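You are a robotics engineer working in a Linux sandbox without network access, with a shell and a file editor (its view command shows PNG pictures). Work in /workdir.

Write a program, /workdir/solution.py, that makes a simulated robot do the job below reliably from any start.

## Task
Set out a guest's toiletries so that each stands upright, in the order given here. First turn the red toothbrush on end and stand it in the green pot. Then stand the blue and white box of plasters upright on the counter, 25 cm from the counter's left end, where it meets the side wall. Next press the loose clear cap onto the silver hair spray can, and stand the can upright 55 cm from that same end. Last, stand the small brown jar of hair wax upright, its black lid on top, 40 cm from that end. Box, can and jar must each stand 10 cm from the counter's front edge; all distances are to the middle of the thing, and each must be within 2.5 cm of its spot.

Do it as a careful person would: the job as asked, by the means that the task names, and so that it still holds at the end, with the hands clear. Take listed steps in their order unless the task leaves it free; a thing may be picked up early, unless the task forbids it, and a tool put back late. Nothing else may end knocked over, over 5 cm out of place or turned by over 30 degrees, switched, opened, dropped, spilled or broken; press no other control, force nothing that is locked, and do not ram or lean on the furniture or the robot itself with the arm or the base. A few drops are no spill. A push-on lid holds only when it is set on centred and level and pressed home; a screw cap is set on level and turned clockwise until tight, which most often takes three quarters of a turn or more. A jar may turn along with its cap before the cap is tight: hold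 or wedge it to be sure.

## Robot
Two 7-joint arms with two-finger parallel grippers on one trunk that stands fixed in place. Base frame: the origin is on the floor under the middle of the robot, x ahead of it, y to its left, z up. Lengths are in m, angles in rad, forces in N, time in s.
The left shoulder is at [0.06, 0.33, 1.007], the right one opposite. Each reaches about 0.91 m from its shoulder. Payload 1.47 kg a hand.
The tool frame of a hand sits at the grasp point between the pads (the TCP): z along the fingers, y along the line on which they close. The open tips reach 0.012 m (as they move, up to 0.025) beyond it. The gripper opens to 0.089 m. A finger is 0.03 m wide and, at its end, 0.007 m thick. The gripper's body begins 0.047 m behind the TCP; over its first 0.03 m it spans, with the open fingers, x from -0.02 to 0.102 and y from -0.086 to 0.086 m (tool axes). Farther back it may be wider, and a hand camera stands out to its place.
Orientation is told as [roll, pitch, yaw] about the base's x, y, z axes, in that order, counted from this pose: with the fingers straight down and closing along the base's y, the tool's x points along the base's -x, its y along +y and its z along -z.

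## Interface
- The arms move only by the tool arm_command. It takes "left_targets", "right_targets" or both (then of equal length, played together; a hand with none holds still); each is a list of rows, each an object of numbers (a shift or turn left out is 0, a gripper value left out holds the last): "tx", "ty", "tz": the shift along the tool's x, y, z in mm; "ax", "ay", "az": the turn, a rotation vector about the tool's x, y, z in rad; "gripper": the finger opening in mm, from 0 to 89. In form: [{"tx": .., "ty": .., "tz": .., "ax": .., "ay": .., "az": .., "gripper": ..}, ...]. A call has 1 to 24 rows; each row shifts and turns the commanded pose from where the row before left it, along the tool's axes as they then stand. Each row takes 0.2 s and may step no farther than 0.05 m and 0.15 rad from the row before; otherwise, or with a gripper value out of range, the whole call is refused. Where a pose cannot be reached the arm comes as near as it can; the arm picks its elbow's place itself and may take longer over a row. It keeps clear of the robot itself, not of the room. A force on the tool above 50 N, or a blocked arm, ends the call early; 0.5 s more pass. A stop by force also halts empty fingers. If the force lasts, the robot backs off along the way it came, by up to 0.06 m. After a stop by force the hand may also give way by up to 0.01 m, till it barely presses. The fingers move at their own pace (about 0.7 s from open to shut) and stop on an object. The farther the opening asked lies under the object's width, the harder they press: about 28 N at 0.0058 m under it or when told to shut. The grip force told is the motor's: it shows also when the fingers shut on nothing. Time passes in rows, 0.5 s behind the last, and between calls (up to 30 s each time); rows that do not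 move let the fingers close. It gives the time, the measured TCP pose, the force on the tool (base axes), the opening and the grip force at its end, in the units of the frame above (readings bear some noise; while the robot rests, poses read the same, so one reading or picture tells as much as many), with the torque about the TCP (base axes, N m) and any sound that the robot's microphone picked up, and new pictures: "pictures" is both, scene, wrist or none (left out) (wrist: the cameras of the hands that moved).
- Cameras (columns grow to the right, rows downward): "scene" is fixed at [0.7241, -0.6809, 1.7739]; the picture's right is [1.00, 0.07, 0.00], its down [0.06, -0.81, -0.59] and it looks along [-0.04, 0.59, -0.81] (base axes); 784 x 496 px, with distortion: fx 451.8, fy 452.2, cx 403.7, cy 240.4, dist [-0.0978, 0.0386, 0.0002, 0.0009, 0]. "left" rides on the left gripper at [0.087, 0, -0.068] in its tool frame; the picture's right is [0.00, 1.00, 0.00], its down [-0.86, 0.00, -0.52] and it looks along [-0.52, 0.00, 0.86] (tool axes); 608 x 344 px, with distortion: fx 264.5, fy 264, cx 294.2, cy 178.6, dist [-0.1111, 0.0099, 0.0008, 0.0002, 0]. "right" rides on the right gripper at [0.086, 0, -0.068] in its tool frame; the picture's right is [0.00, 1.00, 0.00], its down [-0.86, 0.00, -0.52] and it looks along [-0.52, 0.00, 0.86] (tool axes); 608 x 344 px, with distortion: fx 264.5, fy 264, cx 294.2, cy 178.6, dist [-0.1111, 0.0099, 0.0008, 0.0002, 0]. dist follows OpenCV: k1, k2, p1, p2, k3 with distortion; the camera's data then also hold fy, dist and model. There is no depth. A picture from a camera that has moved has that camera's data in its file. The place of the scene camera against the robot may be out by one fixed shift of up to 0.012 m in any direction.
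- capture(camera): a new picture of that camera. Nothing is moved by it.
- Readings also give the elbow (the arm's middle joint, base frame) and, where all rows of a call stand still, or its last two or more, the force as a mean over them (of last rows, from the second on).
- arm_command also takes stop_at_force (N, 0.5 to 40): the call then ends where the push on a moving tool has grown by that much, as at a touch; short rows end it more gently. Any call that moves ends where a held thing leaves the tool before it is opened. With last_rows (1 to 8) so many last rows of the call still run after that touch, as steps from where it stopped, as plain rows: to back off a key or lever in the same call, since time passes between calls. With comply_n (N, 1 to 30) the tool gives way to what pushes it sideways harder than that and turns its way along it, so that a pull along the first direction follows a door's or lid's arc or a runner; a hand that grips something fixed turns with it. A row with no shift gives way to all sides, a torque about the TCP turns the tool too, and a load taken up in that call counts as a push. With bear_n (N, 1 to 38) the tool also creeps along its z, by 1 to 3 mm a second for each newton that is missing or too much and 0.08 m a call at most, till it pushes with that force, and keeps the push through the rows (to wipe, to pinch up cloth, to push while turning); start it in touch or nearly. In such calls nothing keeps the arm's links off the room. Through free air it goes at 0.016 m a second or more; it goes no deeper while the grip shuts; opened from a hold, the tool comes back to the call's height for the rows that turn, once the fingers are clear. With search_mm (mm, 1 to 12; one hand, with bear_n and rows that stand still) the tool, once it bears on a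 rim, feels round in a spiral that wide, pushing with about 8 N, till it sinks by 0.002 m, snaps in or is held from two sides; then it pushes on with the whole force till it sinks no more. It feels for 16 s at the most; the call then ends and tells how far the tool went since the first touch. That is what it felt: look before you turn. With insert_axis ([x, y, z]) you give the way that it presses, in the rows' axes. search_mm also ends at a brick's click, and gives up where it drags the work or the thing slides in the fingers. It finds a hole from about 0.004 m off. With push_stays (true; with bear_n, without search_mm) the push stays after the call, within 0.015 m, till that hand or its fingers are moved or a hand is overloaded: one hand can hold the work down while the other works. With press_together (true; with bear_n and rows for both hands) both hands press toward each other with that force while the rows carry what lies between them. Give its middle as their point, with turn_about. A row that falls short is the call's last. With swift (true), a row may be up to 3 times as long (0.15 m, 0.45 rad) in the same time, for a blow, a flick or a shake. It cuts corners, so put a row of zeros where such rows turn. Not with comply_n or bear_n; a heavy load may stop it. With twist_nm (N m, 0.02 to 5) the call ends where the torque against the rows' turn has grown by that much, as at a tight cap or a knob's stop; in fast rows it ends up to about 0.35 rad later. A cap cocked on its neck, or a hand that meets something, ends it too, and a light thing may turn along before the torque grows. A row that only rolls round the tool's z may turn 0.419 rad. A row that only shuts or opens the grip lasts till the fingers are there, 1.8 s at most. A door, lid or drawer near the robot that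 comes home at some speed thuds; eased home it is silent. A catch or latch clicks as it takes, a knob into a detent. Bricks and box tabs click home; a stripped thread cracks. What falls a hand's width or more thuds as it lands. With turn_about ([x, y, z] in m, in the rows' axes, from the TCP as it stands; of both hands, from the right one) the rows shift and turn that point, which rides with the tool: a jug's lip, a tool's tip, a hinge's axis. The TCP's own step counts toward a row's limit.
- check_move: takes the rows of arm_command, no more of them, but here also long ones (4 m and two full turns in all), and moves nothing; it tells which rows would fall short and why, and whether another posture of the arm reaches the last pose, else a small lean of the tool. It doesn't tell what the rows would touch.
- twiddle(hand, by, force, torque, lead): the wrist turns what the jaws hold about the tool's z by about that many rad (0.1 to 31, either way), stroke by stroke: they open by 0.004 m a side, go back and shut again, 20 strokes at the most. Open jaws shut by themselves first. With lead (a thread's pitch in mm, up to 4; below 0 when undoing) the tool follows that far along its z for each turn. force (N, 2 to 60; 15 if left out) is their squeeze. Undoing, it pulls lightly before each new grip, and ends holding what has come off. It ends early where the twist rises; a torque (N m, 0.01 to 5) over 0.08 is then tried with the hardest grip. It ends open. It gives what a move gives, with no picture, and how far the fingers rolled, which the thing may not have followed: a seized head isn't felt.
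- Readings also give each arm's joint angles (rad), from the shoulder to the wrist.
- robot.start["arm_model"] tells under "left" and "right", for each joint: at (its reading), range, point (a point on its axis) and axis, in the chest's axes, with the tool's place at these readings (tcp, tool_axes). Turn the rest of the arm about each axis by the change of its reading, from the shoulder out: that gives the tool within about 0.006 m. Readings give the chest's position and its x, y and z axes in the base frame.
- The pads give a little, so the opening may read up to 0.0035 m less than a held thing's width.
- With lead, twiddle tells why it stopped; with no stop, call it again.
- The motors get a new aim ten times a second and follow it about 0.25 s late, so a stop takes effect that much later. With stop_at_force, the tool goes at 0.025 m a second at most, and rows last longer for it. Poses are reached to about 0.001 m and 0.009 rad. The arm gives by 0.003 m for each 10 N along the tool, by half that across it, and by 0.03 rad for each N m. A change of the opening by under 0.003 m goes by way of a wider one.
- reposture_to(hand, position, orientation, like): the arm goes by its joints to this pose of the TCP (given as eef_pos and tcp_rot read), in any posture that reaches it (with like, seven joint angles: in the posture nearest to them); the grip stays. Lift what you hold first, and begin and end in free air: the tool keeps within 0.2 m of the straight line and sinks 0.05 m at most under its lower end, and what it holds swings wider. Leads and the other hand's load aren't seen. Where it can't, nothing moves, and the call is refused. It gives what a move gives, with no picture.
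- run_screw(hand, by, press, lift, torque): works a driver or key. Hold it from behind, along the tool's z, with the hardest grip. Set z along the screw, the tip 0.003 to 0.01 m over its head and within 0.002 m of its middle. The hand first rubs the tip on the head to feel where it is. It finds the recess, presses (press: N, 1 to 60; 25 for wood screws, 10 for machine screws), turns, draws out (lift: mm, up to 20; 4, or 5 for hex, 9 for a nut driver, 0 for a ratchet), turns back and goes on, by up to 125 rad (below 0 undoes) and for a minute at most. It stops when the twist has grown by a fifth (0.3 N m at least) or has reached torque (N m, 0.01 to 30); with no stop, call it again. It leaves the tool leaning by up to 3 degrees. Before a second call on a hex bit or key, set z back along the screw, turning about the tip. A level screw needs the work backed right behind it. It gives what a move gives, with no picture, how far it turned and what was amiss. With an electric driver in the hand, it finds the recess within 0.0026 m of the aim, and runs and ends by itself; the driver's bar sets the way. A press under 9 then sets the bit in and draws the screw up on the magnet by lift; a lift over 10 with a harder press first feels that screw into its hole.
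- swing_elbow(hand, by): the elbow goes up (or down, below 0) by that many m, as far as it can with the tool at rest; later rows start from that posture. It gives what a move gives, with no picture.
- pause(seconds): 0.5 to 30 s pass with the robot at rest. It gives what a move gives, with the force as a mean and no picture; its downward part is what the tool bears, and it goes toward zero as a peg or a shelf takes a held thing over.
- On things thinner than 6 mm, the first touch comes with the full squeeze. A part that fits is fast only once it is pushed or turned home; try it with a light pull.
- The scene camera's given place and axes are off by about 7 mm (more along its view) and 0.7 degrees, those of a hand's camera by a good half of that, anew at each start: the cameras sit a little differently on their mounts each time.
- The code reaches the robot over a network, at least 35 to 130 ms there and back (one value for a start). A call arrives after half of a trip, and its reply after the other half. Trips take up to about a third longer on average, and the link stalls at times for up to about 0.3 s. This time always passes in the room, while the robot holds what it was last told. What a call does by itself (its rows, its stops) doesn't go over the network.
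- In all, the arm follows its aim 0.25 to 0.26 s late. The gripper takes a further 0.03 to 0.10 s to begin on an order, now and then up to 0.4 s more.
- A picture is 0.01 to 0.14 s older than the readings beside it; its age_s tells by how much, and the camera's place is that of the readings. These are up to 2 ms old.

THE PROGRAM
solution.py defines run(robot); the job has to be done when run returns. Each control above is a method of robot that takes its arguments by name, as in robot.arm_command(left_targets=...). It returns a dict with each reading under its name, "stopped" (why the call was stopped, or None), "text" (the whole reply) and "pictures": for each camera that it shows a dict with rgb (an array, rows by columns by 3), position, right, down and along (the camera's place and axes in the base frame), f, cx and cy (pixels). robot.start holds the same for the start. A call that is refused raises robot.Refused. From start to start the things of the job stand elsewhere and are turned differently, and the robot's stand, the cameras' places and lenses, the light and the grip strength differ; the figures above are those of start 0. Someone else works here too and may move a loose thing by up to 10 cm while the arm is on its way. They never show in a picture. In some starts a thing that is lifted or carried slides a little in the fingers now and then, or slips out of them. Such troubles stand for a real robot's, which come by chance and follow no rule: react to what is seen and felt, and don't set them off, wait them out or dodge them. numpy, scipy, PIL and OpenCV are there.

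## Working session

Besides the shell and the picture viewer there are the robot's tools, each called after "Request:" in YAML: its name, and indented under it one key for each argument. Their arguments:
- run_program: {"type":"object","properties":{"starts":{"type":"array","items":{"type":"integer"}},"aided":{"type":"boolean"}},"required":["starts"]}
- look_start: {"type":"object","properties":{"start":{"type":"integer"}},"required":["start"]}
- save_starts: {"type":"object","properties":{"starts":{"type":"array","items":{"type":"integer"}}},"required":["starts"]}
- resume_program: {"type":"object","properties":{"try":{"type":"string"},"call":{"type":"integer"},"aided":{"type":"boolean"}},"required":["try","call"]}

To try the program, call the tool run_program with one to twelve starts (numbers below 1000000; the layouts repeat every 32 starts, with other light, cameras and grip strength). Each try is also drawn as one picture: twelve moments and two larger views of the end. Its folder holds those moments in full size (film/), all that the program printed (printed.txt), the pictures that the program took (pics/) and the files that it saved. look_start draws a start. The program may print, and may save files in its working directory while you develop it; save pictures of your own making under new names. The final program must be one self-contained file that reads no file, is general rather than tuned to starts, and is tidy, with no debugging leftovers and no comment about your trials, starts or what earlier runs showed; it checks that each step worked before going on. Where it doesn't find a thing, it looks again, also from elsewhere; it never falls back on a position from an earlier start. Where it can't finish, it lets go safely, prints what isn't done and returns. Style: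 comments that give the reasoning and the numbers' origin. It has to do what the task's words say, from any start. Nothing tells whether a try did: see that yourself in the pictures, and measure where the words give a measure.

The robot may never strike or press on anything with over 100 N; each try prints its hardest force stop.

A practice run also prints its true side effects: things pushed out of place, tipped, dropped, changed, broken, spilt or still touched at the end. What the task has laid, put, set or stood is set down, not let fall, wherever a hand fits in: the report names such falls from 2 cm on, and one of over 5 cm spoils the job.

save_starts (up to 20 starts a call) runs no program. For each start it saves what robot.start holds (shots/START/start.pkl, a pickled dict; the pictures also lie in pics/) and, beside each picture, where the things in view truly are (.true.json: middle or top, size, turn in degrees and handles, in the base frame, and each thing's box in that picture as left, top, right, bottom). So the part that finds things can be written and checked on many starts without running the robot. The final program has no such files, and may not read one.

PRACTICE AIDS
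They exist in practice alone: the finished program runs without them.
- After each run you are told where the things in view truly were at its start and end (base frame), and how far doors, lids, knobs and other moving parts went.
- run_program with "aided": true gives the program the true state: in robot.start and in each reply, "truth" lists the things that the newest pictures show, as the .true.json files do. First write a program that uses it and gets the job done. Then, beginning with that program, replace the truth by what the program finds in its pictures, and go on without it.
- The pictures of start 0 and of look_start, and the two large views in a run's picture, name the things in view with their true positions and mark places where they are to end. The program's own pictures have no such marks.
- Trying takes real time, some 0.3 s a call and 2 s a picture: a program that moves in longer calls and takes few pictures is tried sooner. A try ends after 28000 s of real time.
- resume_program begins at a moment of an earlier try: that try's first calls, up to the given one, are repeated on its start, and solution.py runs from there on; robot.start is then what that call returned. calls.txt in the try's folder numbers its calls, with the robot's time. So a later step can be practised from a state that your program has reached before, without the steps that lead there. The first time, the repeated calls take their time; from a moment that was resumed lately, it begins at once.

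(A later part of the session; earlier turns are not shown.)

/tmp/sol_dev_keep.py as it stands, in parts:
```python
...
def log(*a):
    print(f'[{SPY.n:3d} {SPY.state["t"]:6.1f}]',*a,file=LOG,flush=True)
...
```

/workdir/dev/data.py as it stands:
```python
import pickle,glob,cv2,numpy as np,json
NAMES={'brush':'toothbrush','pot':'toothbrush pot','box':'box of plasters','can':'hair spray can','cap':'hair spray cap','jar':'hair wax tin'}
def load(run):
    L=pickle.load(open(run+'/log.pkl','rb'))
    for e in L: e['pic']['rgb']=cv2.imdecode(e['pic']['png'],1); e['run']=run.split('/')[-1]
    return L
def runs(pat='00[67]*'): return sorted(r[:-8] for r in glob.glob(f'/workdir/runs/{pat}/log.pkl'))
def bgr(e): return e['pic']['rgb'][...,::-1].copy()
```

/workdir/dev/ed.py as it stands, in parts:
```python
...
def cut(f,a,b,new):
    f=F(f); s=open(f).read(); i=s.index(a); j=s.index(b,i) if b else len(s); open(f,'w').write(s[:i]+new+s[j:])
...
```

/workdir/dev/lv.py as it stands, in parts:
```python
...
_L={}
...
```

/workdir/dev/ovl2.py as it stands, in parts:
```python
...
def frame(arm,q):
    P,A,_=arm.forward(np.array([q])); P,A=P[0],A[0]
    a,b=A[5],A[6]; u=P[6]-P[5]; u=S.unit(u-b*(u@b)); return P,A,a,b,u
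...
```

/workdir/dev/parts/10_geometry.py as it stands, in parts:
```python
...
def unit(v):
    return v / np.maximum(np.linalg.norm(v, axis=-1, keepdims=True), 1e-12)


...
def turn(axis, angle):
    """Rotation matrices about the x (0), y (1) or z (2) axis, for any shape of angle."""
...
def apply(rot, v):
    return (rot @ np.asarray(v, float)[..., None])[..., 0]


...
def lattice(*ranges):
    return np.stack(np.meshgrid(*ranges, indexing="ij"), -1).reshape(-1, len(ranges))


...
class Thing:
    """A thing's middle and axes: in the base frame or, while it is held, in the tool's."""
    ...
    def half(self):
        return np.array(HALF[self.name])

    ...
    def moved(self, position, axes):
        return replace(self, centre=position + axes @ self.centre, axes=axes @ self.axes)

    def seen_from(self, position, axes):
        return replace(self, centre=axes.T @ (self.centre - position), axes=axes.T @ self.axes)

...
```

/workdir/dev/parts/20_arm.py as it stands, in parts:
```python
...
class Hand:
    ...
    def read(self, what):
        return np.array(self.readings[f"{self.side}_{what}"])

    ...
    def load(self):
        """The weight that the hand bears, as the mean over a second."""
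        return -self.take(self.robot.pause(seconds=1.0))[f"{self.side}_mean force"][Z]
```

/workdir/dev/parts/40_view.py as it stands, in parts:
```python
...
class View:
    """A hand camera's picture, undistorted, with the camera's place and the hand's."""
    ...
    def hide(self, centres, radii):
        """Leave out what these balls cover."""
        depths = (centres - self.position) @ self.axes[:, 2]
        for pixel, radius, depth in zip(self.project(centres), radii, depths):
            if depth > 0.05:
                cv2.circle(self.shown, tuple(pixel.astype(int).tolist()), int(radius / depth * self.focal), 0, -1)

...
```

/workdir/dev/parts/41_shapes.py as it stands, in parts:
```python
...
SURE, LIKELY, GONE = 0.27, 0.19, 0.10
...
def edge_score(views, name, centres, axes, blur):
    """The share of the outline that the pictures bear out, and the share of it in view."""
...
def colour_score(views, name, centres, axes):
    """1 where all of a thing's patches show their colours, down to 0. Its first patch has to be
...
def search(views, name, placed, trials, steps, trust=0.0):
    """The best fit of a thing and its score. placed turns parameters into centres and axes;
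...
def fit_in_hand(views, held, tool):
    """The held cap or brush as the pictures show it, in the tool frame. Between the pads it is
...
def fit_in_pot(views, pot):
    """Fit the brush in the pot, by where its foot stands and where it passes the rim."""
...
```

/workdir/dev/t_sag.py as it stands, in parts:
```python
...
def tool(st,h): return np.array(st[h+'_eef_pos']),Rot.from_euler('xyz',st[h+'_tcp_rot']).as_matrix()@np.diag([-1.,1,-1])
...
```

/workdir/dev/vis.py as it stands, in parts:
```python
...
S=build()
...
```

```bash
cd /workdir/dev; ls parts; grep -n "def fit_in_hand" -A62 parts/*.py | cut -d- -f3- | cut -c1-130; cat t_askew.py | head -50
```

```text
10_geometry.py
20_arm.py
30_plan.py
40_view.py
41_shapes.py
50_world.py
60_job.py
parts/41_shapes.py:189:def fit_in_hand(views, held, tool):
    """The held cap or brush as the pictures show it, in the tool frame. Between the pads it is
    most apt to slide along its own axis; the thin brush may also be knocked askew."""
    def placed(trials):
        """From the slide along its axis, the slide across it and the turn about the closing line."""
        spin = turn(1, trials[:, 2])
        centres = apply(spin, held.centre + trials[:, :2] @ [held.up, np.cross(held.up, [0, 1, 0])])
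        return tool[0] + centres @ tool[1].T, tool[1] @ spin @ held.axes

    name = "handle" if held.name == "brush" else held.name
    centres, axes = placed(lattice(np.arange(-44, 45) * 0.0005, [0], [0]))
    scores = edge_score(views, name, centres, axes, 0.6)[0]
    if held.name == "brush":    # the cap's colour tells nothing, as the fingers show through it
        scores *= colour_score(views, name, centres, axes)
    # Chance edges that show through the clear cap score up to 0.13.
    slid = scores.max() > (GONE if held.name == "brush" else 0.16)
    best = Thing(name, centres[np.argmax(scores)], axes[0]) if slid else held.moved(*tool)
    if held.name == "brush":
        slides = np.arange(-5, 6) * 0.005
        trials = lattice(slides, slides, np.arange(-14, 15) * 0.1)
        askew, score = search(views, name, placed, trials, [0.005, 0.005, 0.1])
        if score > max(1.6 * scores.max(), SURE):
            # The far camera's error alone can put the foot 13 mm to the side; then only the slide is taken.
            was = held.moved(*tool)
            aside = np.linalg.norm(np.cross(was.up, askew.centre - askew.half[2] * askew.up - was.centre))
            best = askew if aside > 0.016 else was.moved((askew.centre - was.centre) @ was.up * was.up, np.eye(3))
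    return replace(best.seen_from(*tool), name=held.name)


def fit_in_pot(views, pot):
    """Fit the brush in the pot, by where its foot stands and where it passes the rim."""
    def placed(trials):
        up = unit(np.c_[trials[:, 2:] - trials[:, :2], np.full(len(trials), 2 * HALF["pot"][2] - POT_FLOOR)])
        across = unit(np.cross(up, [1.0, 0, 0]))
        feet = np.c_[pot.centre[:2] + trials[:, :2], np.full(len(trials), COUNTER_Z + POT_FLOOR)]
        return feet + HALF["brush"][2] * up, np.stack([across, np.cross(up, across), up], -1)

    trials = lattice(*[np.arange(-2, 3) * 0.013] * 2, *[np.arange(-5, 6) * 0.0065] * 2)
    inside = np.maximum(np.hypot(*trials[:, :2].T), np.hypot(*trials[:, 2:].T)) < 0.034
    brush, score = search(views, "brush", placed, trials[inside], [0.013, 0.013, 0.0065, 0.0065])
    return brush, 2 * score     # the pot hides half of it


def outline_is_there(view, thing):
    """Whether the outline alone fits within 4 mm of its place; colours fail where a thing is cut off."""
    centres = thing.centre + lattice(*np.outer([0.002, 0.002], range(-2, 3)), [0])
    return edge_score([view], thing.name, centres, np.tile(thing.axes, (len(centres), 1, 1)), 0.6)[0].max() > 0.13


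def exposure(view, thing, others):
    """The share of a thing that is in the picture and not behind others."""
    points = thing.balls()[:, :3]
    rays = points.T[..., None] + (view.position - points).T[..., None] * np.linspace(0.04, 1, 25)
    free = np.ones(len(points), bool)
    for other in others:
        free &= other.distance(rays).min(-1) > 0
    return np.mean(free * sample(view.shown, view.project(points)))


def find_counter(views):
    """The front edge is the line across the robot's front that has the pale top behind it and
    the darker floor or cupboard before it. The side wall's foot runs square to it from its end."""
    def along(measure, starts, directions, lengths, views=views):
from lv import *
import time
def fit_on_can(views,can):
    def placed(trials):
        up=S.unit(np.c_[trials[:,2:],np.ones(len(trials))])
        across=S.unit(np.cross(up,[1.0,0,0]))
        centres=np.c_[can.centre[:2]+trials[:,:2],np.full(len(trials),S.COUNTER_Z+S.CAP_SEAT+0.038)]
        return centres,np.stack([across,np.cross(up,across),up],-1)
    trials=S.lattice(*[np.arange(-3,4)*0.006]*2,*[np.arange(-3,4)*0.16]*2)
    return S.search(views,"cap",placed,trials,[.006,.006,.16,.16],1.0)
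def go(run,idx):
    vs=[V(run,i) for i in idx]; t=time.time(); can=vs[-1].things.get('can') or log(run) and V(run,5).things['can']
    th,s=fit_on_can(vs,can); print(run,idx,round(s,2),np.round((th.centre-can.centre)*1000),np.round(th.up,2),round(time.time()-t,1))
for idx in ([29,30],[30,31],[31,32],[32,33],[2,3],[3,4]): go('021_start0',idx)
for r in range(100,112):
    for idx in ([2,3],[3,4]): go(f'028_start{r}',idx)
```

```bash
cd /workdir/dev; python - <<'E'
import pickle,cv2,numpy as np
L=pickle.load(open('../runs/070_start3081/log.pkl','rb'))
sel=[e for e in L if 26<=e['n']<=44]
print([(e['n'],e['cam']) for e in sel])
ims=[cv2.imdecode(e['pic']['png'],1) for e in sel][:6]
while len(ims)%2: ims.append(0*ims[0])
cv2.imwrite('m1.png',np.vstack([np.hstack(ims[i:i+2]) for i in range(0,len(ims),2)]))
E
```

```text
[(31, 'right'), (32, 'left'), (34, 'left'), (40, 'left')]
```

View /workdir/dev/m1.png

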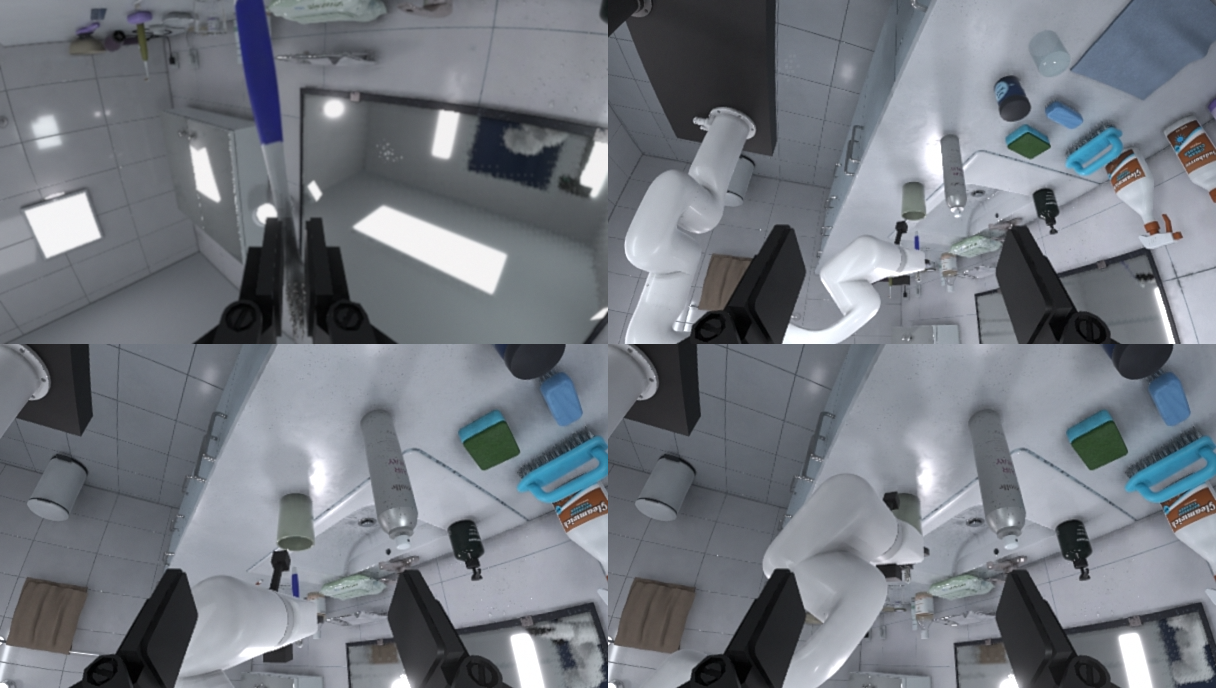

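```bash
cd /workdir/dev; cat lv.py; sed -n 1,188p parts/41_shapes.py
```

```text
# helpers to view logged pictures of new-style runs
import sys,pickle,numpy as np,cv2
sys.path.insert(0,'/workdir/dev')
from vis import *
_L={}
def log(run):
    if run not in _L: _L[run]=pickle.load(open(glob.glob(f'/workdir/runs/{run}/log.pkl')[0],'rb'))
    return _L[run]
def V(run,i):
    L=log(run); e=L[i]; c=e['cam']; p=dict(e['pic']); p['rgb']=cv2.imdecode(p['png'],1)
    m=(e.get('mounts') or L[-1]['mounts'])[c]
    v=S.View(p,tool(e['state'],c),e['state'][c+'_finger_gap'],m)
    if 'balls' in e: v.hide(*e['balls']['left' if c=='right' else 'right'])
    v.e=e; v.things={t[0]:S.Thing(*t) for t in e.get('things',[])}
    v.held={s:S.Thing(*t).moved(*tool(e['state'],s)) for s,t in e.get('held',{}).items() if t}
    return v
def sheet(ims,cols,out):
    h,w=ims[0].shape[:2]; ims=[cv2.resize(i,(w,h)) for i in ims]
    while len(ims)%cols: ims.append(np.zeros_like(ims[0]))
    cv2.imwrite(out,np.vstack([np.hstack(ims[k:k+cols]) for k in range(0,len(ims),cols)]))
if __name__=='__main__':
    ims=[]
    for a in sys.argv[1:]:
        run,idx=a.split(':')
        for i in map(int,idx.split(',')):
            v=V(run,i); im=show(v); im[v.shown<.5]=im[v.shown<.5]*.8+[40,0,0]
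            for t in v.things.values(): draw(v,t,im,col=(0,200,0))
            for t in v.held.values(): draw(v,t,im,col=(0,255,255))
            cv2.putText(im,f'{run[-9:]} {i} {v.e["cam"]}',(10,20),0,.6,(0,255,255),2); ims.append(im)
    sheet(ims,2,'/tmp/v.png')
# ---------------------------------------------------------------------------
# Finding things: their outlines and colours are tried at many places in the pictures
# ---------------------------------------------------------------------------

GRID = 0.009        # spacing of the places tried: about five pixels from a hand's height
SWING = 0.22        # spacing of the turns tried
# Scores of a fit. A thing in plain view gets 0.25 to 0.5; a false fit seldom gets over 0.2.
SURE, LIKELY, GONE = 0.27, 0.19, 0.10


def outline(name, profile, sides=20, clear=False):
    """The edges of a thing that is round (or, with 4 sides, the box), from its profile of
    (height over its foot, radius). Each row holds an edge piece's two ends, the normals of
    the two faces that meet there, and whether it shows when none, one or both face the camera."""
    angles = (np.arange(sides) + 0.5) * 2 * np.pi / sides
    section = np.c_[np.cos(angles), np.sin(angles)]
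    if sides == 4:
        section = np.sign(section) * HALF[name][:2]
    rings = np.array([np.c_[section * radius, np.full(sides, z - HALF[name][2])] for z, radius in profile])
    ahead = np.roll(rings, -1, 1)
    normals = unit(np.cross(ahead[1:] - rings[:-1], rings[1:] - ahead[:-1]))
    middles = (rings[1:] + rings[:-1] + ahead[1:] + ahead[:-1]) / 4
    rows = []
    for i, k in product(range(len(profile) - 1), range(sides)):
        joins = [(rings[i + 1, k], (i, k - 1))] + ([(ahead[i, k], (i - 1, k))] if i else [])
        for end, other in joins:
            bend = normals[i, k] @ normals[other]
            bulges = normals[i, k] @ (middles[other] - middles[i, k]) < -1e-9
            sharp = bend < 0.8
            shows = (sharp and clear, bulges, sharp)
            ends = np.linspace(rings[i, k], end, int(np.linalg.norm(end - rings[i, k]) / 0.013) + 2)
            if any(shows):
                rows += [(a, b, normals[i, k], normals[other], shows) for a, b in zip(ends[:-1], ends[1:])]
    return np.array(rows, np.float32)


# The profiles were measured in the hand cameras' pictures. The can's dome ends in a collar and the button.
OUTLINES = {
    "pot": outline("pot", [(0, 0), (0, 0.036), (0.0995, 0.039), (0.0995, 0.035), (0.09, 0.035)]),
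    "box": outline("box", [(0, 0), (0, 0.97), (0.1045, 0.97), (0.1045, 0)], sides=4),
    "jar": outline("jar", [(0, 0), (0.001, 0.026), (0.056, 0.026), (0.056, 0.0278), (0.0715, 0.0278), (0.0715, 0)]),
    "cap": outline("cap", [(0, 0), (0, 0.0256), (0.0593, 0.025), (0.0593, 0)], clear=True),
    "can": outline("can", [(0, 0), (0, 0.023), (0.165, 0.023), (0.175, 0.020), (0.184, 0.0135), (0.189, 0.0135),
                           (0.189, 0.0076), (0.2035, 0.0076), (0.2035, 0)]),
    "capped can": outline("capped can", [(0, 0), (0, 0.023), (0.151, 0.023), (0.151, 0.0256), (0.2103, 0.025),
                                         (0.2103, 0)]),
    # Of the brush only the head's half, as that tells which way round it lies.
    "brush": outline("brush", [(0.075, 0.0067), (0.115, 0.0036), (0.148, 0.003), (0.16, 0.006), (0.188, 0.006)],
                     sides=12),
    "handle": outline("handle", [(0.027, 0.0068), (0.055, 0.0076), (0.075, 0.0067), (0.093, 0.0052)], sides=12),
}

# Colours as ranges of level, redness and yellowness, with the counter as (1, 0, 0).
COLOURS = {
    "red": [((0.1, 0.40, 0.1), (1.2, 2.0, 1.0))],
    # The pot's inside is too dark to look green.
    "green": [((0.05, -0.25, -0.07), (1.2, -0.045, 0.08)), ((0.04, -0.25, 0.03), (0.28, 0.03, 0.2))],
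    "blue": [((0.2, -0.8, -1.5), (1.4, 0.0, -0.13))],
    "black": [((0.05, -0.02, -0.03), (0.6, 0.12, 0.10))],
    "silver": [((0.35, -0.045, -0.05), (1.15, 0.025, 0.05))],
    "white": [((0.7, -0.05, -0.07), (3.0, 0.03, 0.09))],
    "bright": [((1.12, -0.05, -0.07), (3.0, 0.03, 0.09))],
    "grey": [((0.1, -0.05, -0.07), (1.05, 0.03, 0.09))],
    "clear": [((0.4, -0.025, 0.025), (1.7, 0.035, 0.11))],
}


def patch(name, colour, share, heights, radius, face=0):
    """Points within a thing, or on its front (1) or back (-1) face, spread over some heights,
    of which a share should show in a colour."""
    along = np.interp(np.linspace(0, len(heights) - 1, 12), range(len(heights)), heights) - HALF[name][2]
    around = np.arange(12) * 2.4       # the golden angle spreads them evenly
    points = np.c_[np.cos(around), np.sin(around), along] * [radius, min(radius, 0.6 * HALF[name][1]), 1]
    if face:
        points[:, 1] = face * HALF[name][1]
    return colour, share, points.astype(np.float32)


# The box has a blue field at the foot of its front, a bar code at the foot of its back and
# blue print on its top.
PATCHES = {
    "pot": [patch("pot", "green", 0.7, (0.01, 0.09), 0.028)],
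    "box": [patch("box", "blue", 0.2, (0.005, 0.03, 0.104, 0.104), 0.022),
            patch("box", "white", 0.2, (0.02, 0.1), 0.03)],
    "box, face up": [patch("box", "blue", 0.9, (0.008, 0.04), 0.025, face=1),
                     patch("box", "white", 0.6, (0.08, 0.1), 0.025, face=1)],
    "box, face down": [patch("box", "bright", 0.9, (0.035, 0.06), 0.025, face=-1),
                       patch("box", "grey", 0.7, (0.014, 0.024), 0.012, face=-1)],
    "jar": [patch("jar", "black", 0.8, (0.062, 0.07), 0.02)],
    "cap": [patch("cap", "clear", 0.75, (0.01, 0.055), 0.018)],
    "can": [patch("can", "silver", 0.7, (0.02, 0.16), 0.014),
            patch("can", "white", 0.5, (0.196, 0.203), 0.004)],
    "capped can": [patch("capped can", "silver", 0.6, (0.01, 0.11), 0.014),
                   patch("capped can", "clear", 0.25, (0.17, 0.21), 0.02)],
    "brush": [patch("brush", "red", 0.95, (0.03, 0.091), 0.001),
              patch("brush", "white", 0.5, (0.1, 0.14), 0.001)],
    "handle": [patch("handle", "red", 0.95, (0.029, 0.091), 0.001)],
}


def in_camera(view, centres, axes):
    return ((centres - view.position) @ view.axes).astype(np.float32), (view.axes.T @ axes).astype(np.float32)


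def visible_edges(view, edges, centres, axes):
    """For a thing at many places: the place of each edge piece that shows, and its ends in pixels."""
    centres, axes = in_camera(view, centres, axes)
    eye = -(centres[:, None] @ axes)[:, 0]
    facing = sum((eye @ edges[:, k].T > (edges[:, 0] * edges[:, k]).sum(1)).astype(np.int8) for k in (2, 3))
    place, piece = np.nonzero(edges[np.arange(len(edges)), 4, facing])
    ends = view.pixels(edges[piece, :2] @ transposed(axes[place]) + centres[place, None])
    return place, ends[:, 0], ends[:, 1]


def edge_score(views, name, centres, axes, blur):
    """The share of the outline that the pictures bear out, and the share of it in view."""
    support, seen, whole = np.zeros((3, len(centres)))
    for view in views:
        place, begin, end = visible_edges(view, OUTLINES[name], centres, axes)
        # Pieces seen end on have no direction and count less.
        weight = np.minimum(np.hypot(*(end - begin).T) / 5, 1)
        shown = weight * sample(view.shown, (begin + end) / 2)
        support += np.bincount(place, shown * edge_support(view.field(blur), begin, end), len(centres))
        seen += np.bincount(place, shown, len(centres))
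        whole += np.bincount(place, weight, len(centres)) / len(views)
    # A scrap of outline proves little, so what is out of view counts half against it.
    return support / (np.maximum(seen, (seen + whole) / 2) + 1e-6), seen / (whole + 1e-6)


def colour_score(views, name, centres, axes):
    """1 where all of a thing's patches show their colours, down to 0. Its first patch has to be
    in view; any other that is not gives a half."""
    score = np.ones(len(centres))
    local = [in_camera(view, centres, axes) for view in views]
    if name == "box" and abs(axes[0, 2, 1]) > 0.9:
        name = "box, face up" if axes[0, 2, 1] > 0 else "box, face down"
    for k, (colour, share, points) in enumerate(PATCHES[name]):
        hits, seen = sum(sample(view.colour(colour), view.pixels(points @ transposed(turned) + shifted[:, None])).sum(1)
                         for view, (shifted, turned) in zip(views, local)).T
        score *= np.minimum((hits / share + 0.5) / (seen + 1) if k else (hits / share + 0.2) / np.maximum(seen, 4), 1)
    return score


def search(views, name, placed, trials, steps, trust=0.0):
    """The best fit of a thing and its score. placed turns parameters into centres and axes;
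    the trials are parameters on a lattice with the given steps. Its colours get at least trust."""
    def edges(trials, blur):
        return edge_score(views, name, *placed(trials), blur)[0]

    def colours(trials):
        return np.concatenate([np.maximum(colour_score(views, name, *placed(trials[k:k + 20000])), trust)
                               for k in range(0, len(trials), 20000)])

    def fine(trials):
        return edges(trials, 0.6) * colours(trials)

    # Colour is cheap and thins the field; blurred edges thin it further.
    colour = colours(trials)
    kept = np.argsort(-colour)[:int(np.clip((colour > 0.6 * colour.max()).sum(), 50, 6000))]
    trials = trials[kept[np.argsort(-edges(trials[kept], 3.0) * colour[kept])[:60]]]
    trials = (trials[:, None] + lattice(*np.outer(steps, [-1 / 3, 0, 1 / 3]))).reshape(-1, len(steps))
    rough = edges(trials, 1.5) * colours(trials)
    fits = []
    for _ in range(3):
        start = trials[np.argmax(rough)]
        rough[np.all(np.abs(trials - start) <= steps, axis=1)] = -1
        fit = climb(fine, start, np.divide(steps, 8), 3)[None]
        fits.append((fine(fit)[0], fit))
    score, fit = max(fits, key=lambda entry: entry[0])
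    centres, axes = placed(fit)
    return Thing(name, centres[0], axes[0]), score


def fit_on_counter(views, thing, places, swing=np.pi, trust=0.0):
    """Fit a thing, resting as it does, at one of the places and turned by up to swing either way."""
    def placed(trials):
        centres = np.c_[trials[:, :2], np.full(len(trials), thing.centre[2])]
        return centres, turn(2, trials[:, 2:].sum(1)) @ thing.axes

    if abs(thing.up[2]) > 0.9:
        if thing.name != "box":
            return search(views, thing.name, placed, places, [GRID, GRID], trust)
        swing = min(swing, np.pi / 2)     # half a turn leaves its outline as it was
    yaws = np.arange(-round(swing / SWING), round(swing / SWING) + 1) * SWING
    trials = np.c_[np.repeat(places, len(yaws), 0), np.tile(yaws, len(places))]
    return search(views, thing.name, placed, trials, [GRID, GRID, SWING], trust)
```

```bash
cd /workdir/dev; grep -n "def look" -A62 parts/50_world.py | cut -d- -f2-; grep -l "inhand brush" ../runs/*/log.txt | wc -l; ls ../runs/*/log.pkl | wc -l; grep -n "^class Thing" -A62 parts/10_geometry.py | cut -d- -f2-
```

```text
155:    def look(self, hand, expected=None):
        """Look with both cameras and return the views, the working hand's first. If neither
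        bears out the expected thing, the other hand goes where it has a better view."""
        other = self.other(hand)
        own, second = self.view(hand), self.view(other)
        seen = self.track(second) | self.track(own, expected)
        if expected and expected not in seen:
            self.watch(other, expected)
            second = self.view(other)
            # A thing that is hidden counts as gone, unless that has proved wrong before.
            hidden = max(self.shows(view, expected) for view in (own, second)) < 0.75
            if expected not in self.track(second, expected) and not (hidden and expected in self.faint):
                self.missing.add(expected)
        return own, second

    def search_counter(self, views, name):
        """The best fit of a thing anywhere on the counter's front part, in the ways it may rest."""
        lying = resting(name, turn(1, np.pi / 2))
        ways = [(lying if name == "brush" else resting(name, np.eye(3)), 1.0)]
        places = self.counter.place(*lattice(np.arange(0, 0.42, GRID), np.arange(0.01, 1.2, GRID)).T)
        if self.surveyed and name not in ("brush", "pot"):
            # The outlines of these are much alike, so the likelier ones get the benefit of a doubt.
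            ways += [(lying, 0.9)]
            ways += [(resting(name, turn(0, lean)), 0.9) for lean in LYING if name == "box"]
            ways += [(resting(name, turn(1, np.pi)), 0.75)] if name == "jar" else []
        places = self.free_places(name, places)
        # So does a place near the last known one, over a chance likeness among the things at the back.
        far = np.zeros(len(places), bool)
        if name in self.things:
            far = np.linalg.norm(places - self.things[name].centre[:2], axis=1) > 0.2
        fits = [(*fit_on_counter(views, thing, some), weight * doubt) for thing, weight in ways
                for some, doubt in ((places[~far], 1.0), (places[far], 0.75)) if len(some)]
        if self.surveyed and name == "brush":
            fits.append((*fit_in_pot(views, self.things["pot"]), 1.0))
        return max(((thing, score * weight) for thing, score, weight in fits), key=lambda fit: fit[1])

    def join_cap(self, views):
        """If the can fits better with the cap on than without, the two are one thing from now on."""
        can = self.things["can"]
        (_, bare), (capped, score) = (fit_on_counter(views, resting(name, can.axes), can.centre[None, :2], 0)
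                                      for name in ("can", "capped can"))
        if score < max(bare, LIKELY):
            return False
        del self.things["can"], self.things["cap"]
        self.missing -= {"can", "cap"}
        self.note(capped, views)
        return True

    def find(self, views, names):
        """Search the views for these things. Returns whether none is missing any more."""
        for name in names:
            if name == "cap" and self.surveyed and self.join_cap(views):
                continue
            thing, score = self.search_counter(views, name)
            self.missing.add(name)
            if score > LIKELY:
                self.slant.pop(name, None)
                self.note(thing, views)
        return not self.missing

    def find_missing(self):
        """Look from one place after another, nearest first, until nothing is missing."""
        if not self.missing:
131
174
91:class Thing:
    """A thing's middle and axes: in the base frame or, while it is held, in the tool's."""
    name: str
    centre: np.ndarray
    axes: np.ndarray

    @property
    def half(self):
        return np.array(HALF[self.name])

    @property
    def up(self):
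        return self.axes[:, 2]

    @property
    def upright(self):
        return self.up[2] > 0.95

    def moved(self, position, axes):
        return replace(self, centre=position + axes @ self.centre, axes=axes @ self.axes)

    def seen_from(self, position, axes):
        return replace(self, centre=axes.T @ (self.centre - position), axes=axes.T @ self.axes)

    def depth(self):
        """How far the lowest point lies under the middle."""
        down = np.abs(self.axes[2])
        if self.name == "box":
            return down @ self.half
        return np.hypot(down[0], down[1]) * self.half[0] + down[2] * self.half[2]

    def distance(self, points):
        """Signed distance of points (3, ...) from the thing, taken as a block or a cylinder."""
        local = np.tensordot(self.axes.T.astype(points.dtype), points, 1)
        x, y, z = (np.abs(row - shift) for row, shift in zip(local, (self.centre @ self.axes).tolist()))
        a, b, c = HALF[self.name]
        if self.name == "box":
            return block_distance(block_distance(x - a, y - b), z - c)
        return block_distance(np.sqrt(x * x + y * y) - a, z - c)

    def balls(self):
        """Balls (x, y, z, radius) that fill the thing, for the clearance while it is carried."""
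        a, radius, c = self.half
        along = np.linspace(-1, 1, int(c / 0.015) + 2) * (c - radius)
        across = np.linspace(-1, 1, 4) * (a - radius) if self.name == "box" else [0.0]
        balls = [(x, 0, z, radius) for x in across for z in along]
        if self.name == "box":
            balls += [(x * a, y * radius, z * c, 0) for x, y, z in product((-1, 1), repeat=3)]
        else:
            balls += [(radius * np.cos(k), radius * np.sin(k), z, 0)
                      for k in np.arange(6) * np.pi / 3 for z in (-c, c)]
        balls = np.array(balls)
        return np.c_[self.centre + balls[:, :3] @ self.axes.T, balls[:, 3]]


def block_distance(a, b):
    """Signed distance from a corner, given how far points lie outside its two faces."""
    return np.where((a > 0) & (b > 0), np.sqrt(a * a + b * b), np.maximum(a, b))


def standing(name, xy, yaw=0.0):
    return Thing(name, np.r_[xy[0], xy[1], COUNTER_Z + HALF[name][2]], turn(2, yaw))
```

```bash
cd /workdir/dev; cat vis.py | head -40; nproc; cat > t_ih.py <<'E'
from lv import *
import os,re,multiprocessing as mp
def cases(run):
    try: L=log(run)
    except Exception: return []
    txt=open(f'/workdir/runs/{run}/log.txt').read(); out=[]
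    for m in re.finditer(r'\[ *(\d+) +[\d.]+\] +inhand brush',txt):
        n=int(m.group(1)); idx=[i for i,e in enumerate(L) if e['n']<=n]
        if not idx or 'held' not in L[idx[-1]]: continue
        side=[s for s,t in L[idx[-1]]['held'].items() if t and t[0]=='brush']
        if not side: continue
        own=[i for i in idx if L[i]['cam']==side[0]][-1]; oth=[i for i in idx if L[i]['cam']!=side[0]][-1]
        out.append((run,side[0],[L[own],L[oth]]))
    del _L[run]
    return out
from lv import _L
if __name__=='__main__':
    runs=sorted(r for r in os.listdir('/workdir/runs') if os.path.exists(f'/workdir/runs/{r}/log.pkl') and os.path.exists(f'/workdir/runs/{r}/log.txt'))
    with mp.Pool(4) as p: C=sum(p.map(cases,runs),[])
    print(len(C),sum('toothbrush' in c[2][0]['truth'] for c in C)); pickle.dump(C,open('inhand.pkl','wb'))
E
python t_ih.py
```

```text
import sys; sys.path.insert(0,'/workdir/dev')
from data import *
import glob
def build(upto='4'):
    src=''.join(open(f).read()+'\n\n' for f in sorted(glob.glob('/workdir/dev/parts/[1-4]*.py')))
    g={'__name__':'vis_'}; import types; m=types.ModuleType('vis_'); sys.modules['vis_']=m; exec(compile(src,'all','exec'),m.__dict__); open('/tmp/all.py','w').write(src); return m
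S=build()
from scipy.spatial.transform import Rotation
def tool(st,side): return np.array(st[side+'_eef_pos']),Rotation.from_euler('xyz',st[side+'_tcp_rot']).as_matrix()@np.diag([-1.,1,-1])
def start(i): return pickle.load(open(f'/workdir/shots/{i}/start.pkl','rb'))
def start_truth(i):
    T={}
    for c in ['scene','left','right']:
        for t in json.load(open(f'/workdir/shots/{i}/pics/000_{c}.true.json'))['things']:
            if t['name']=='toothbrush pot' and 'centre' not in t: t=dict(t,centre=[t['top'][0],t['top'][1],.866],yaw=0)
            T.setdefault(t['name'],t)
    j=T['hair wax tin']['centre']; T.setdefault('hair spray cap',dict(name='hair spray cap',centre=[j[0],j[1]+.1,.846],yaw=0))
    return T
def show(v): return np.ascontiguousarray(np.clip(v.rgb[...,::-1]*170,0,255).astype(np.uint8))
def thing_of(name,T):
    t=T[NAMES['can' if name=='capped' else name]]; c=np.array(t['centre']); yaw=np.radians(t.get('yaw',0))
    if name=='brush': return S.Thing(name,np.r_[c[:2],S.COUNTER_Z+0.005],S.turn(2,yaw)@S.turn(1,np.pi/2))
    return S.standing(name,c,yaw)
def views(run):
    L=load(run); mounts={}
    for e in L:
        if e['cam']=='scene': continue
        a=(e['pic'],tool(e['state'],e['cam']),e['state'][e['cam']+'_finger_gap'])
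        if e['cam'] not in mounts: mounts[e['cam']]=S.calibrated(S.View(*a))[0]
        e['args']=a+(mounts[e['cam']],)
    return [e for e in L if 'args' in e]
def draw(v,th,im,z=1,col=(0,0,255),off=(0,0)):
    _,a,b=S.visible_edges(v,S.OUTLINES[th.name],th.centre[None],th.axes[None])
    for p in (a+b)/2:
        if np.abs(p).max()<3000: cv2.circle(im,tuple(np.round((p-off+.5)*z-.5).astype(int)),1,col,-1)
def crop(v,th,size=380,gain=170):
    _,a,b=S.visible_edges(v,S.OUTLINES[th.name],th.centre[None],th.axes[None]); lo,hi=a.min(0),a.max(0); w=int((hi-lo).max()+24); o=np.round((lo+hi)/2-w/2)
    z=size/w; im=cv2.warpAffine(np.clip(v.rgb[...,::-1]*gain,0,255).astype(np.uint8),np.array([[z,0,(.5-o[0])*z-.5],[0,z,(.5-o[1])*z-.5]]),(size,size),flags=cv2.INTER_CUBIC); draw(v,th,im,z,off=o); return im
def dataset(): return pickle.load(open('/workdir/dev/set.pkl','rb'))
def view(e):
2
132 120
```

```bash
cd /workdir/dev; cat > t_ih2.py <<'E'
from lv import *
import time,sys,multiprocessing as mp
C=pickle.load(open('inhand.pkl','rb'))
def mk(e):
    c=e['cam']; p=dict(e['pic']); p['rgb']=cv2.imdecode(p['png'],1)
    v=S.View(p,tool(e['state'],c),e['state'][c+'_finger_gap'],e['mounts'][c])
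    if 'balls' in e: v.hide(*e['balls']['left' if c=='right' else 'right'])
    return v
def setup(k):
    run,side,es=C[k]; vs=[mk(e) for e in es]; held=S.Thing(*es[0]['held'][side]); T=tool(es[0]['state'],side)
    tr=es[-1]['truth'].get('toothbrush') if any('toothbrush' in e['fresh'] for e in es) else None
    return run,vs,held,T,tr
def one(k):
    try: run,vs,held,T,tr=setup(k)
    except Exception as x: return f'{k} {x!r}'
    def placed(trials):
        spin=S.turn(1,trials[:,2]); c=S.apply(spin,held.centre+trials[:,:2]@[held.up,np.cross(held.up,[0,1,0])])
        return T[0]+c@T[1].T,T[1]@spin@held.axes
    c,a=placed(S.lattice(np.arange(-44,45)*.0005,[0],[0])); sc=S.edge_score(vs,'handle',c,a,.6)[0]*S.colour_score(vs,'handle',c,a)
    sl=np.arange(-5,6)*.005; ask,s=S.search(vs,'handle',placed,S.lattice(sl,sl,np.arange(-14,15)*.1),[.005,.005,.1])
    new=S.fit_in_hand(vs,held,T).moved(*T); e=lambda t:np.round(1e3*(t.centre-tr['centre'])).astype(int).tolist() if tr else ''
    return f"{k} {run[:3]}_{run[9:]} nom {sc.max():.2f} ask {s:.2f} old {e(held.moved(*T))} new {e(new)}"
if __name__=='__main__':
    with mp.Pool(2) as p: R=p.map(one,range(len(C)))
    open('/tmp/ih2.txt','w').write('\n'.join(R))
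    import re
    nom=[float(re.search(r'nom (\S+)',r).group(1)) for r in R if 'nom' in r]; print(len(nom),np.percentile(nom,[0,5,10,25,50,75]))
    for r in R:
        m=re.search(r'nom (\S+) ask (\S+) old (\[.*\]) new (\[.*\])',r)
        if not m:
            if 'nom' not in r or float(re.search(r'nom (\S+)',r).group(1))<.25: print(r)
        elif float(m.group(1))<.25 or np.linalg.norm(eval(m.group(3)))>7 or np.linalg.norm(eval(m.group(4)))>7: print(r)
E
OMP_NUM_THREADS=1 python t_ih2.py
```

```text
132 [0.03   0.3955 0.48   0.5575 0.64   0.71  ]
27 019_75 nom 0.76 ask 0.78 old [0, 1, -7] new [0, 2, 0]
32 019_96 nom 0.66 ask 0.66 old [1, -7, -4] new [1, -7, -2]
65 033_118 nom 0.66 ask 0.66 old [0, 1, -7] new [1, 2, -1]
73 036_131 nom 0.44 ask 0.67 old [-1, 1, 2] new [0, 0, -8]
77 036_151 nom 0.68 ask 0.77 old [0, 2, -1] new [0, 0, -9]
123 060_3048 nom 0.15 ask 0.71 old [0, -2, 2] new [-1, -2, -6]
126 061_3048 nom 0.14 ask 0.70 old [1, -2, 1] new [0, -2, -7]
131 070_3081 nom 0.03 ask 0.19 old [-11, 27, 17] new [-11, 27, 17]
```

```bash
cd /workdir/dev; cat dry.py; sed -n 1,90p parts/10_geometry.py | grep -n "def \|HALF" ; grep -n "^def turn" -A12 parts/10_geometry.py; grep -n "^def climb" -A16 parts/*.py | cut -d- -f2-; sed -n '/def empty_hands/,$p' parts/60_job.py
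```

```text
# kinematic stand-in for the robot: checks plans on the saved starts (no perception)
import pickle,json,sys,glob,types,time,numpy as np
from scipy.spatial.transform import Rotation as Rot
src='\n\n\n'.join(open(f).read().strip('\n') for f in sorted(glob.glob('/workdir/dev/parts/[1-6]*.py')))+'\n'
open('/tmp/dry_all.py','w').write(src); S=types.ModuleType('dry_all'); sys.modules['dry_all']=S; exec(compile(src,'/tmp/dry_all.py','exec'),S.__dict__)
NAMES={'brush':'toothbrush','pot':'toothbrush pot','box':'box of plasters','can':'hair spray can','cap':'hair spray cap','jar':'hair wax tin'}
def r2(v): return np.round(np.asarray(v,float),2).tolist()
class Fake:
    class Refused(Exception):pass
    def __init__(s,i):
        s.start=pickle.load(open(f'/workdir/shots/{i}/start.pkl','rb')); T={}
        for c in ['scene','left','right']:
            for t in json.load(open(f'/workdir/shots/{i}/pics/000_{c}.true.json'))['things']:
                if 'centre' not in t and t['name']=='toothbrush pot': t=dict(t,centre=t['top'],yaw=0)
                T.setdefault(t['name'],t)
        j=T['hair wax tin']['centre']; T.setdefault('hair spray cap',dict(name='hair spray cap',centre=[j[0],j[1]+.1,.846],yaw=0))
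        s.st={k:v for k,v in s.start.items() if k not in('pictures','truth')}; s.st.update(text='',stopped=None)
        s.arm={h:S.Arm(s.start['arm_model'][h],[0,0,1.007],np.eye(3)) for h in('left','right')}
        c=T['short counter']['top']; s.counter=S.Counter(np.array([c[0]-.385,c[1]+.31]),0.0); s.things={}; s.rows=0; s.out=[]; s.w=0; s.heavy=0
        for n,N in NAMES.items():
            c=np.array(T[N]['centre']); yaw=np.radians(T[N].get('yaw',0))
            s.things[n]=S.resting(n,S.turn(2,yaw)@S.turn(1,np.pi/2)).moved(c*[1,1,0],np.eye(3)) if n=='brush' else S.standing(n,c,yaw if n=='box' else 0)
    def arm_command(s,left_targets=None,right_targets=None,**k):
        h='left' if left_targets else 'right'; rows=left_targets or right_targets; s.rows+=len(rows)
        p=np.array(s.st[h+'_eef_pos']);R=Rot.from_euler('xyz',s.st[h+'_tcp_rot']).as_matrix()@np.diag([-1.,1,-1]); path=[]
        for r in rows:
            d=np.array([r.get(k,0) for k in('tx','ty','tz')])/1000;a=np.array([r.get(k,0) for k in('ax','ay','az')])
            assert np.linalg.norm(d)<=0.05 and np.linalg.norm(a)<=0.15,(d,a)
            p=p+R@d;R=R@Rot.from_rotvec(a).as_matrix(); path.append(S.pose_from(p,R,0))
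            if 'gripper' in r: s.st[h+'_finger_gap']=r['gripper']/1000 or s.w
        Q=s.arm[h].follow(np.array(s.st[h+'_joint angles']),np.array([path]))[0][0]; q=Q[-1]
        if h=='left':
            P,A,_=s.arm[h].forward(Q); a=A[:,3,1]; s.nl=getattr(s,'nl',0)+1
            b=A[:,5,1]
            if s.nl>1: s.cw=min(getattr(s,'cw',1),(s.counter.corner[1]-(P[:,5,1]+np.maximum(.083*b,-.048*b)+.0375*np.sqrt(1-b*b))).min())
            if s.nl>1: s.cl=min(getattr(s,'cl',1),(s.counter.corner[1]-(P[:,3,1]+.11*a+.048*np.sqrt(1-a*a))).min())
        s.st[h+'_joint angles']=q;s.st[h+'_eef_pos']=p;s.st[h+'_tcp_rot']=Rot.from_matrix(R@np.diag([-1.,1,-1])).as_euler('xyz')
        return dict(s.st)
    def reposture_to(s,hand,position,orientation,like):
        q=np.array(like); s.out.append('UNBEND' if s.st[hand+'_joint angles'][5]<0 else 'tuck')
        R=Rot.from_euler('xyz',orientation).as_matrix()@np.diag([-1.,1,-1]); s.st[hand+'_joint angles']=s.arm[hand].follow(q,np.array([[S.pose_from(position,R,0)]*4]))[0][0,-1]
        return dict(s.st)
    def pause(s,**k):
        f=[0,0,-1.8]
        return dict(s.st,**{'left_mean force':f,'right_mean force':f})
def patch():
    W,J,H=S.World,S.Job,S.Hand
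    W.view=lambda w,h,p=None:None; W.look=lambda w,h,e=None:(e=="pot" and h.pose[2]>1.03 and w.watch(w.other(h),e) or None,None); W.track=lambda w,v,e=None:set(w.things)
    S.find_counter=lambda v:(F.counter,1); S.fit_in_hand=lambda v,held,tool:held
    def find(w,v,names):
        for n in names:
            if n not in w.things: w.things[n]=F.things[n]
            w.missing.discard(n)
        return not w.missing
    W.find=find
    def feel(h,pose,force,step=0.004):
        if force in(4,6): h.move([pose]); return False
        h.move([S.raised(pose,{2:0.008,S.TOUCH:0.03,3:0.027}.get(force,0.02))]); return True
    H.feel=feel
    co=J.close_on
    def close_on(j,hand,thing,pose,grasp): F.w=grasp.width; F.out.append(f'{hand.side[0]}:{thing.name}{r2(pose[3:])}'); return co(j,hand,thing,pose,grasp)
    J.close_on=close_on
    tr=W.travel
    def travel(w,h,g,c):
        r=tr(w,h,g,c)
        if not r: F.out.append(f'NOTRAVEL {h.side} {r2(g[0])}')
        return r
    W.travel=travel
patch()
def go(i,change=None):
    global F
    F=Fake(i); t=time.time()
    if change: change(F)
    import io,contextlib; b=io.StringIO()
    with contextlib.redirect_stdout(b): S.run(F)
    txt=b.getvalue().strip().replace('\n',' | '); ok='Done:' in txt
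    return ok,f"{i} {'ok' if ok else 'FAIL'} rows {F.rows} elbow {F.cl:.3f} wrist {F.cw:.3f} {time.time()-t:.0f}s {' '.join(F.out)} {txt.split('Done:')[0].split('Not done')[0]}"
if __name__=='__main__':
    for i in map(int,sys.argv[1:]): print(go(i)[1],flush=True)
22:HALF = {
36:def unit(v):
40:def wrap(angle):
44:def turn(axis, angle):
56:def apply(rot, v):
60:def transposed(rot):
70:def tool_axes(pose):
76:def pose_from(position, axes, heading_near):
82:def lattice(*ranges):
86:def raised(pose, by):
44:def turn(axis, angle):
45-    """Rotation matrices about the x (0), y (1) or z (2) axis, for any shape of angle."""
46-    angle = np.asarray(angle, float)
47-    i, j = (axis + 1) % 3, (axis + 2) % 3
48-    out = np.zeros(angle.shape + (3, 3))
49-    out[..., axis, axis] = 1
50-    out[..., i, i] = out[..., j, j] = np.cos(angle)
51-    out[..., j, i] = np.sin(angle)
52-    out[..., i, j] = -np.sin(angle)
53-    return out
54-
55-
56-def apply(rot, v):
parts/40_view.py:42:def climb(score, start, steps, rounds):
43-    """Maximise a score of many parameter sets at once, by a pattern search that halves its steps."""
44-    pattern = np.array(list(product((0, -1, 1), repeat=len(steps)))) * steps
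45-    best = np.array(start, float)
46-    for _ in range(rounds):
47-        for _ in range(6):
48-            choice = np.argmax(score(best + pattern))
49-            best = best + pattern[choice]
50-            if choice == 0:
51-                break
52-        pattern = pattern / 2
53-    return best
54-
55-
56-class View:
57-    """A hand camera's picture, undistorted, with the camera's place and the hand's."""
58-
    def empty_hands(self):
        """Put down whatever is held: close by if there is a way, else straight below."""
        for hand in self.world.hands:
            try:
                if hand.held:
                    self.put(hand.held.name, self.aside(hand.held.name, any_way_up=True))
            except Trouble:
                if hand.held:
                    hand.feel(raised(hand.pose, COUNTER_Z - hand.pose[Z]), TOUCH)
                    self.world.missing.add(self.let_go(hand).name)
                    hand.move([raised(hand.pose, 0.06)], 0.02)

    def last_look(self):
        """With both hands clear above the counter, check everything once more."""
        world, (left, right) = self.world, self.world.hands
        self.see_into_pot(right)
        world.stand_by(right)
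        world.overhead(left, self.spot("jar")[1])
        view = world.view(left)
        world.missing |= {"box", "capped can", "jar"} - world.track(view)

    def run(self):
        world, attempts = self.world, {}
        world.survey()
        checked = False
        while True:
            if world.missing:
                self.empty_hands()
                self.cap_holds &= "capped can" not in world.missing
                self.cap_in_doubt |= bool(world.missing & {"cap", "capped can"})
                world.find_missing()
            steps = self.steps_left()
            if checked and not steps:
                return
            what, action = steps[0] if steps else ("check the result", self.last_look)
            attempts[what] = attempts.get(what, 0) + 1
            if attempts[what] > ATTEMPTS:
                raise Stuck(f"too many attempts to {what}")
            try:
                try:
                    action()
                except NoWay as blocked:
                    self.make_way(blocked.name, blocked.goal)
            except Trouble as trouble:
                print(f"Starting anew, as {trouble}.")
                # What fails twice with one grasp is tried with a fresh one.
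                if attempts[what] % 2 == 0:
                    self.empty_hands()
            checked = not steps and not world.missing


def run(robot):
    job = Job(robot)
    try:
        job.run()
        print("Done: the toothbrush stands in the pot, and box, capped can and jar stand on their spots.")
    except (Stuck, robot.Refused) as reason:
        job.empty_hands()
        left = "; ".join(what for what, _ in job.steps_left()) or "the last check"
        print(f"Stopped: {reason}. Not done: {left}.")
```

```bash
cd /workdir/dev; cp -r parts parts_067; python - <<'E'
from ed import *
cut(41,'def fit_in_hand(','def fit_in_pot(','''def fit_in_hand(views, held, tool):
    """The held cap or brush as the pictures show it, in the tool frame. Between the pads it is most
    apt to slide along its own axis. The thin brush may also swing; None if it is not to be made out."""
    def placed(trials):
        """From the slides along and across its axis, the turn about the closing line and the skew off it."""
        spin = turn(1, trials[:, 2]) @ Rotation.from_rotvec(trials[:, 3:] * across).as_matrix()
        centres = pinched + apply(spin, held.centre - pinched + trials[:, :1] * held.up) + trials[:, 1:2] * across
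        return tool[0] + centres @ tool[1].T, tool[1] @ spin @ held.axes

    across = unit(np.cross(held.up, [0, 1, 0]))
    pinched = held.centre - held.centre @ held.up * held.up
    name = "handle" if held.name == "brush" else held.name
    centres, axes = placed(lattice(np.arange(-44, 45) * 0.0005, [0], [0], [0]))
    scores = edge_score(views, name, centres, axes, 0.6)[0]
    if held.name == "brush":    # the cap's colour tells nothing, as the fingers show through it
        scores *= colour_score(views, name, centres, axes)
    # Chance edges that show through the clear cap score up to 0.13.
    slid = scores.max() > (GONE if held.name == "brush" else 0.16)
    best = Thing(name, centres[np.argmax(scores)], axes[0]) if slid else held.moved(*tool)
    if held.name == "brush":
        steps = [0.005, 0.005, 0.1, 0.08]
        trials = lattice(range(-7, 5), range(-3, 4), range(-16, 17), range(-2, 3)) * steps
        askew, score = search(views, name, placed, trials, steps)
        if max(score, scores.max()) < SURE:
            return None
        if score > 1.6 * scores.max():
            # The far camera's error alone can put the foot 13 mm to the side; then only the slide is taken.
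            was = held.moved(*tool)
            aside = np.linalg.norm(np.cross(was.up, askew.centre - askew.half[2] * askew.up - was.centre))
            best = askew if aside > 0.016 else was.moved((askew.centre - was.centre) @ was.up * was.up, np.eye(3))
    return replace(best.seen_from(*tool), name=held.name)


''')
E
head -22 parts/10_geometry.py; cat > t_ih3.py <<'E'
from t_ih2 import *
def one(k):
    run,vs,held,T,tr=setup(k); got=[]
    s0=S.search
    def spy(*a,**kw): r=s0(*a,**kw); got.append(r[1]); return r
    S.search=spy; t=time.process_time(); new=S.fit_in_hand(vs,held,T); t=time.process_time()-t; S.search=s0
    e=lambda t:np.round(1e3*(t.centre-tr['centre'])).astype(int).tolist() if tr and t else []
    return dict(k=k,run=run[:3]+run[9:],ask=round(got[0],2),old=e(held.moved(*T)),new=e(new and new.moved(*T)),up=new and np.round(new.up-held.up,2).tolist(),t=round(t,1))
if __name__=='__main__':
    with mp.Pool(2) as p: R=p.map(one,range(len(C)))
    print(np.percentile([r['ask'] for r in R],[0,2,5,25,50]),np.mean([r['t'] for r in R]))
    for r in R:
        if r['up'] is None or np.linalg.norm(r['up'])>0 or np.linalg.norm(r['old'])>7 or np.linalg.norm(r['new'])>7: print(r)
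E
OMP_NUM_THREADS=1 python t_ih3.py
```

```text
"""Set out a guest's toiletries: toothbrush, box of plasters, hair spray, hair wax."""
from dataclasses import dataclass, replace
from itertools import product

import cv2
import numpy as np
from scipy.spatial.transform import Rotation

# ---------------------------------------------------------------------------
# The job and the things (metres, radians, newtons; base frame)
# ---------------------------------------------------------------------------

# The spots, from the task.
FROM_EDGE = 0.10
FROM_WALL = {"box": 0.25, "capped can": 0.55, "jar": 0.40}

COUNTER_Z = 0.816                   # height of the counter top
UP = np.array([0.0, 0.0, 1.0])
LYING = (-np.pi / 2, np.pi / 2)     # turns that lay a standing thing down

# Half sizes along each thing's own axes; its z points up when it stands as it should.
HALF = {
[0.6    0.62   0.64   0.6975 0.75  ] 0.5492424242424242
{'k': 27, 'run': '01975', 'ask': np.float64(0.78), 'old': [0, 1, -7], 'new': [0, 2, 0], 'up': [0.0, -0.0, 0.0], 't': 0.6}
{'k': 32, 'run': '01996', 'ask': np.float64(0.74), 'old': [1, -7, -4], 'new': [1, -7, -2], 'up': [0.0, 0.0, 0.0], 't': 0.6}
{'k': 49, 'run': '028104', 'ask': np.float64(0.72), 'old': [], 'new': [], 'up': [-0.06, -0.05, -0.34], 't': 0.6}
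{'k': 57, 'run': '029104', 'ask': np.float64(0.84), 'old': [-1, -2, -1], 'new': [11, -27, -16], 'up': [-0.13, 0.21, -0.44], 't': 0.6}
{'k': 65, 'run': '033118', 'ask': np.float64(0.66), 'old': [0, 1, -7], 'new': [1, 2, -1], 'up': [-0.0, 0.0, -0.0], 't': 0.5}
{'k': 73, 'run': '036131', 'ask': np.float64(0.69), 'old': [-1, 1, 2], 'new': [0, 0, -8], 'up': [-0.0, -0.0, -0.0], 't': 0.4}
{'k': 77, 'run': '036151', 'ask': np.float64(0.78), 'old': [0, 2, -1], 'new': [0, 0, -9], 'up': [0.0, -0.0, -0.0], 't': 0.5}
{'k': 104, 'run': '04510', 'ask': np.float64(0.75), 'old': [0, 2, 2], 'new': [13, -3, -11], 'up': [-0.04, -0.26, 0.1], 't': 0.6}
{'k': 123, 'run': '0603048', 'ask': np.float64(0.74), 'old': [0, -2, 2], 'new': [8, -26, -14], 'up': [-0.07, 0.19, -0.32], 't': 0.5}
{'k': 126, 'run': '0613048', 'ask': np.float64(0.75), 'old': [1, -2, 1], 'new': [8, -26, -19], 'up': [-0.07, 0.17, -0.33], 't': 0.5}
{'k': 129, 'run': '0623048', 'ask': np.float64(0.78), 'old': [1, -2, 2], 'new': [-4, -27, -28], 'up': [-0.1, -0.17, -0.39], 't': 0.6}
{'k': 131, 'run': '0703081', 'ask': np.float64(0.76), 'old': [-11, 27, 17], 'new': [-2, 5, 0], 'up': [0.2, 0.19, -0.57], 't': 0.5}
```

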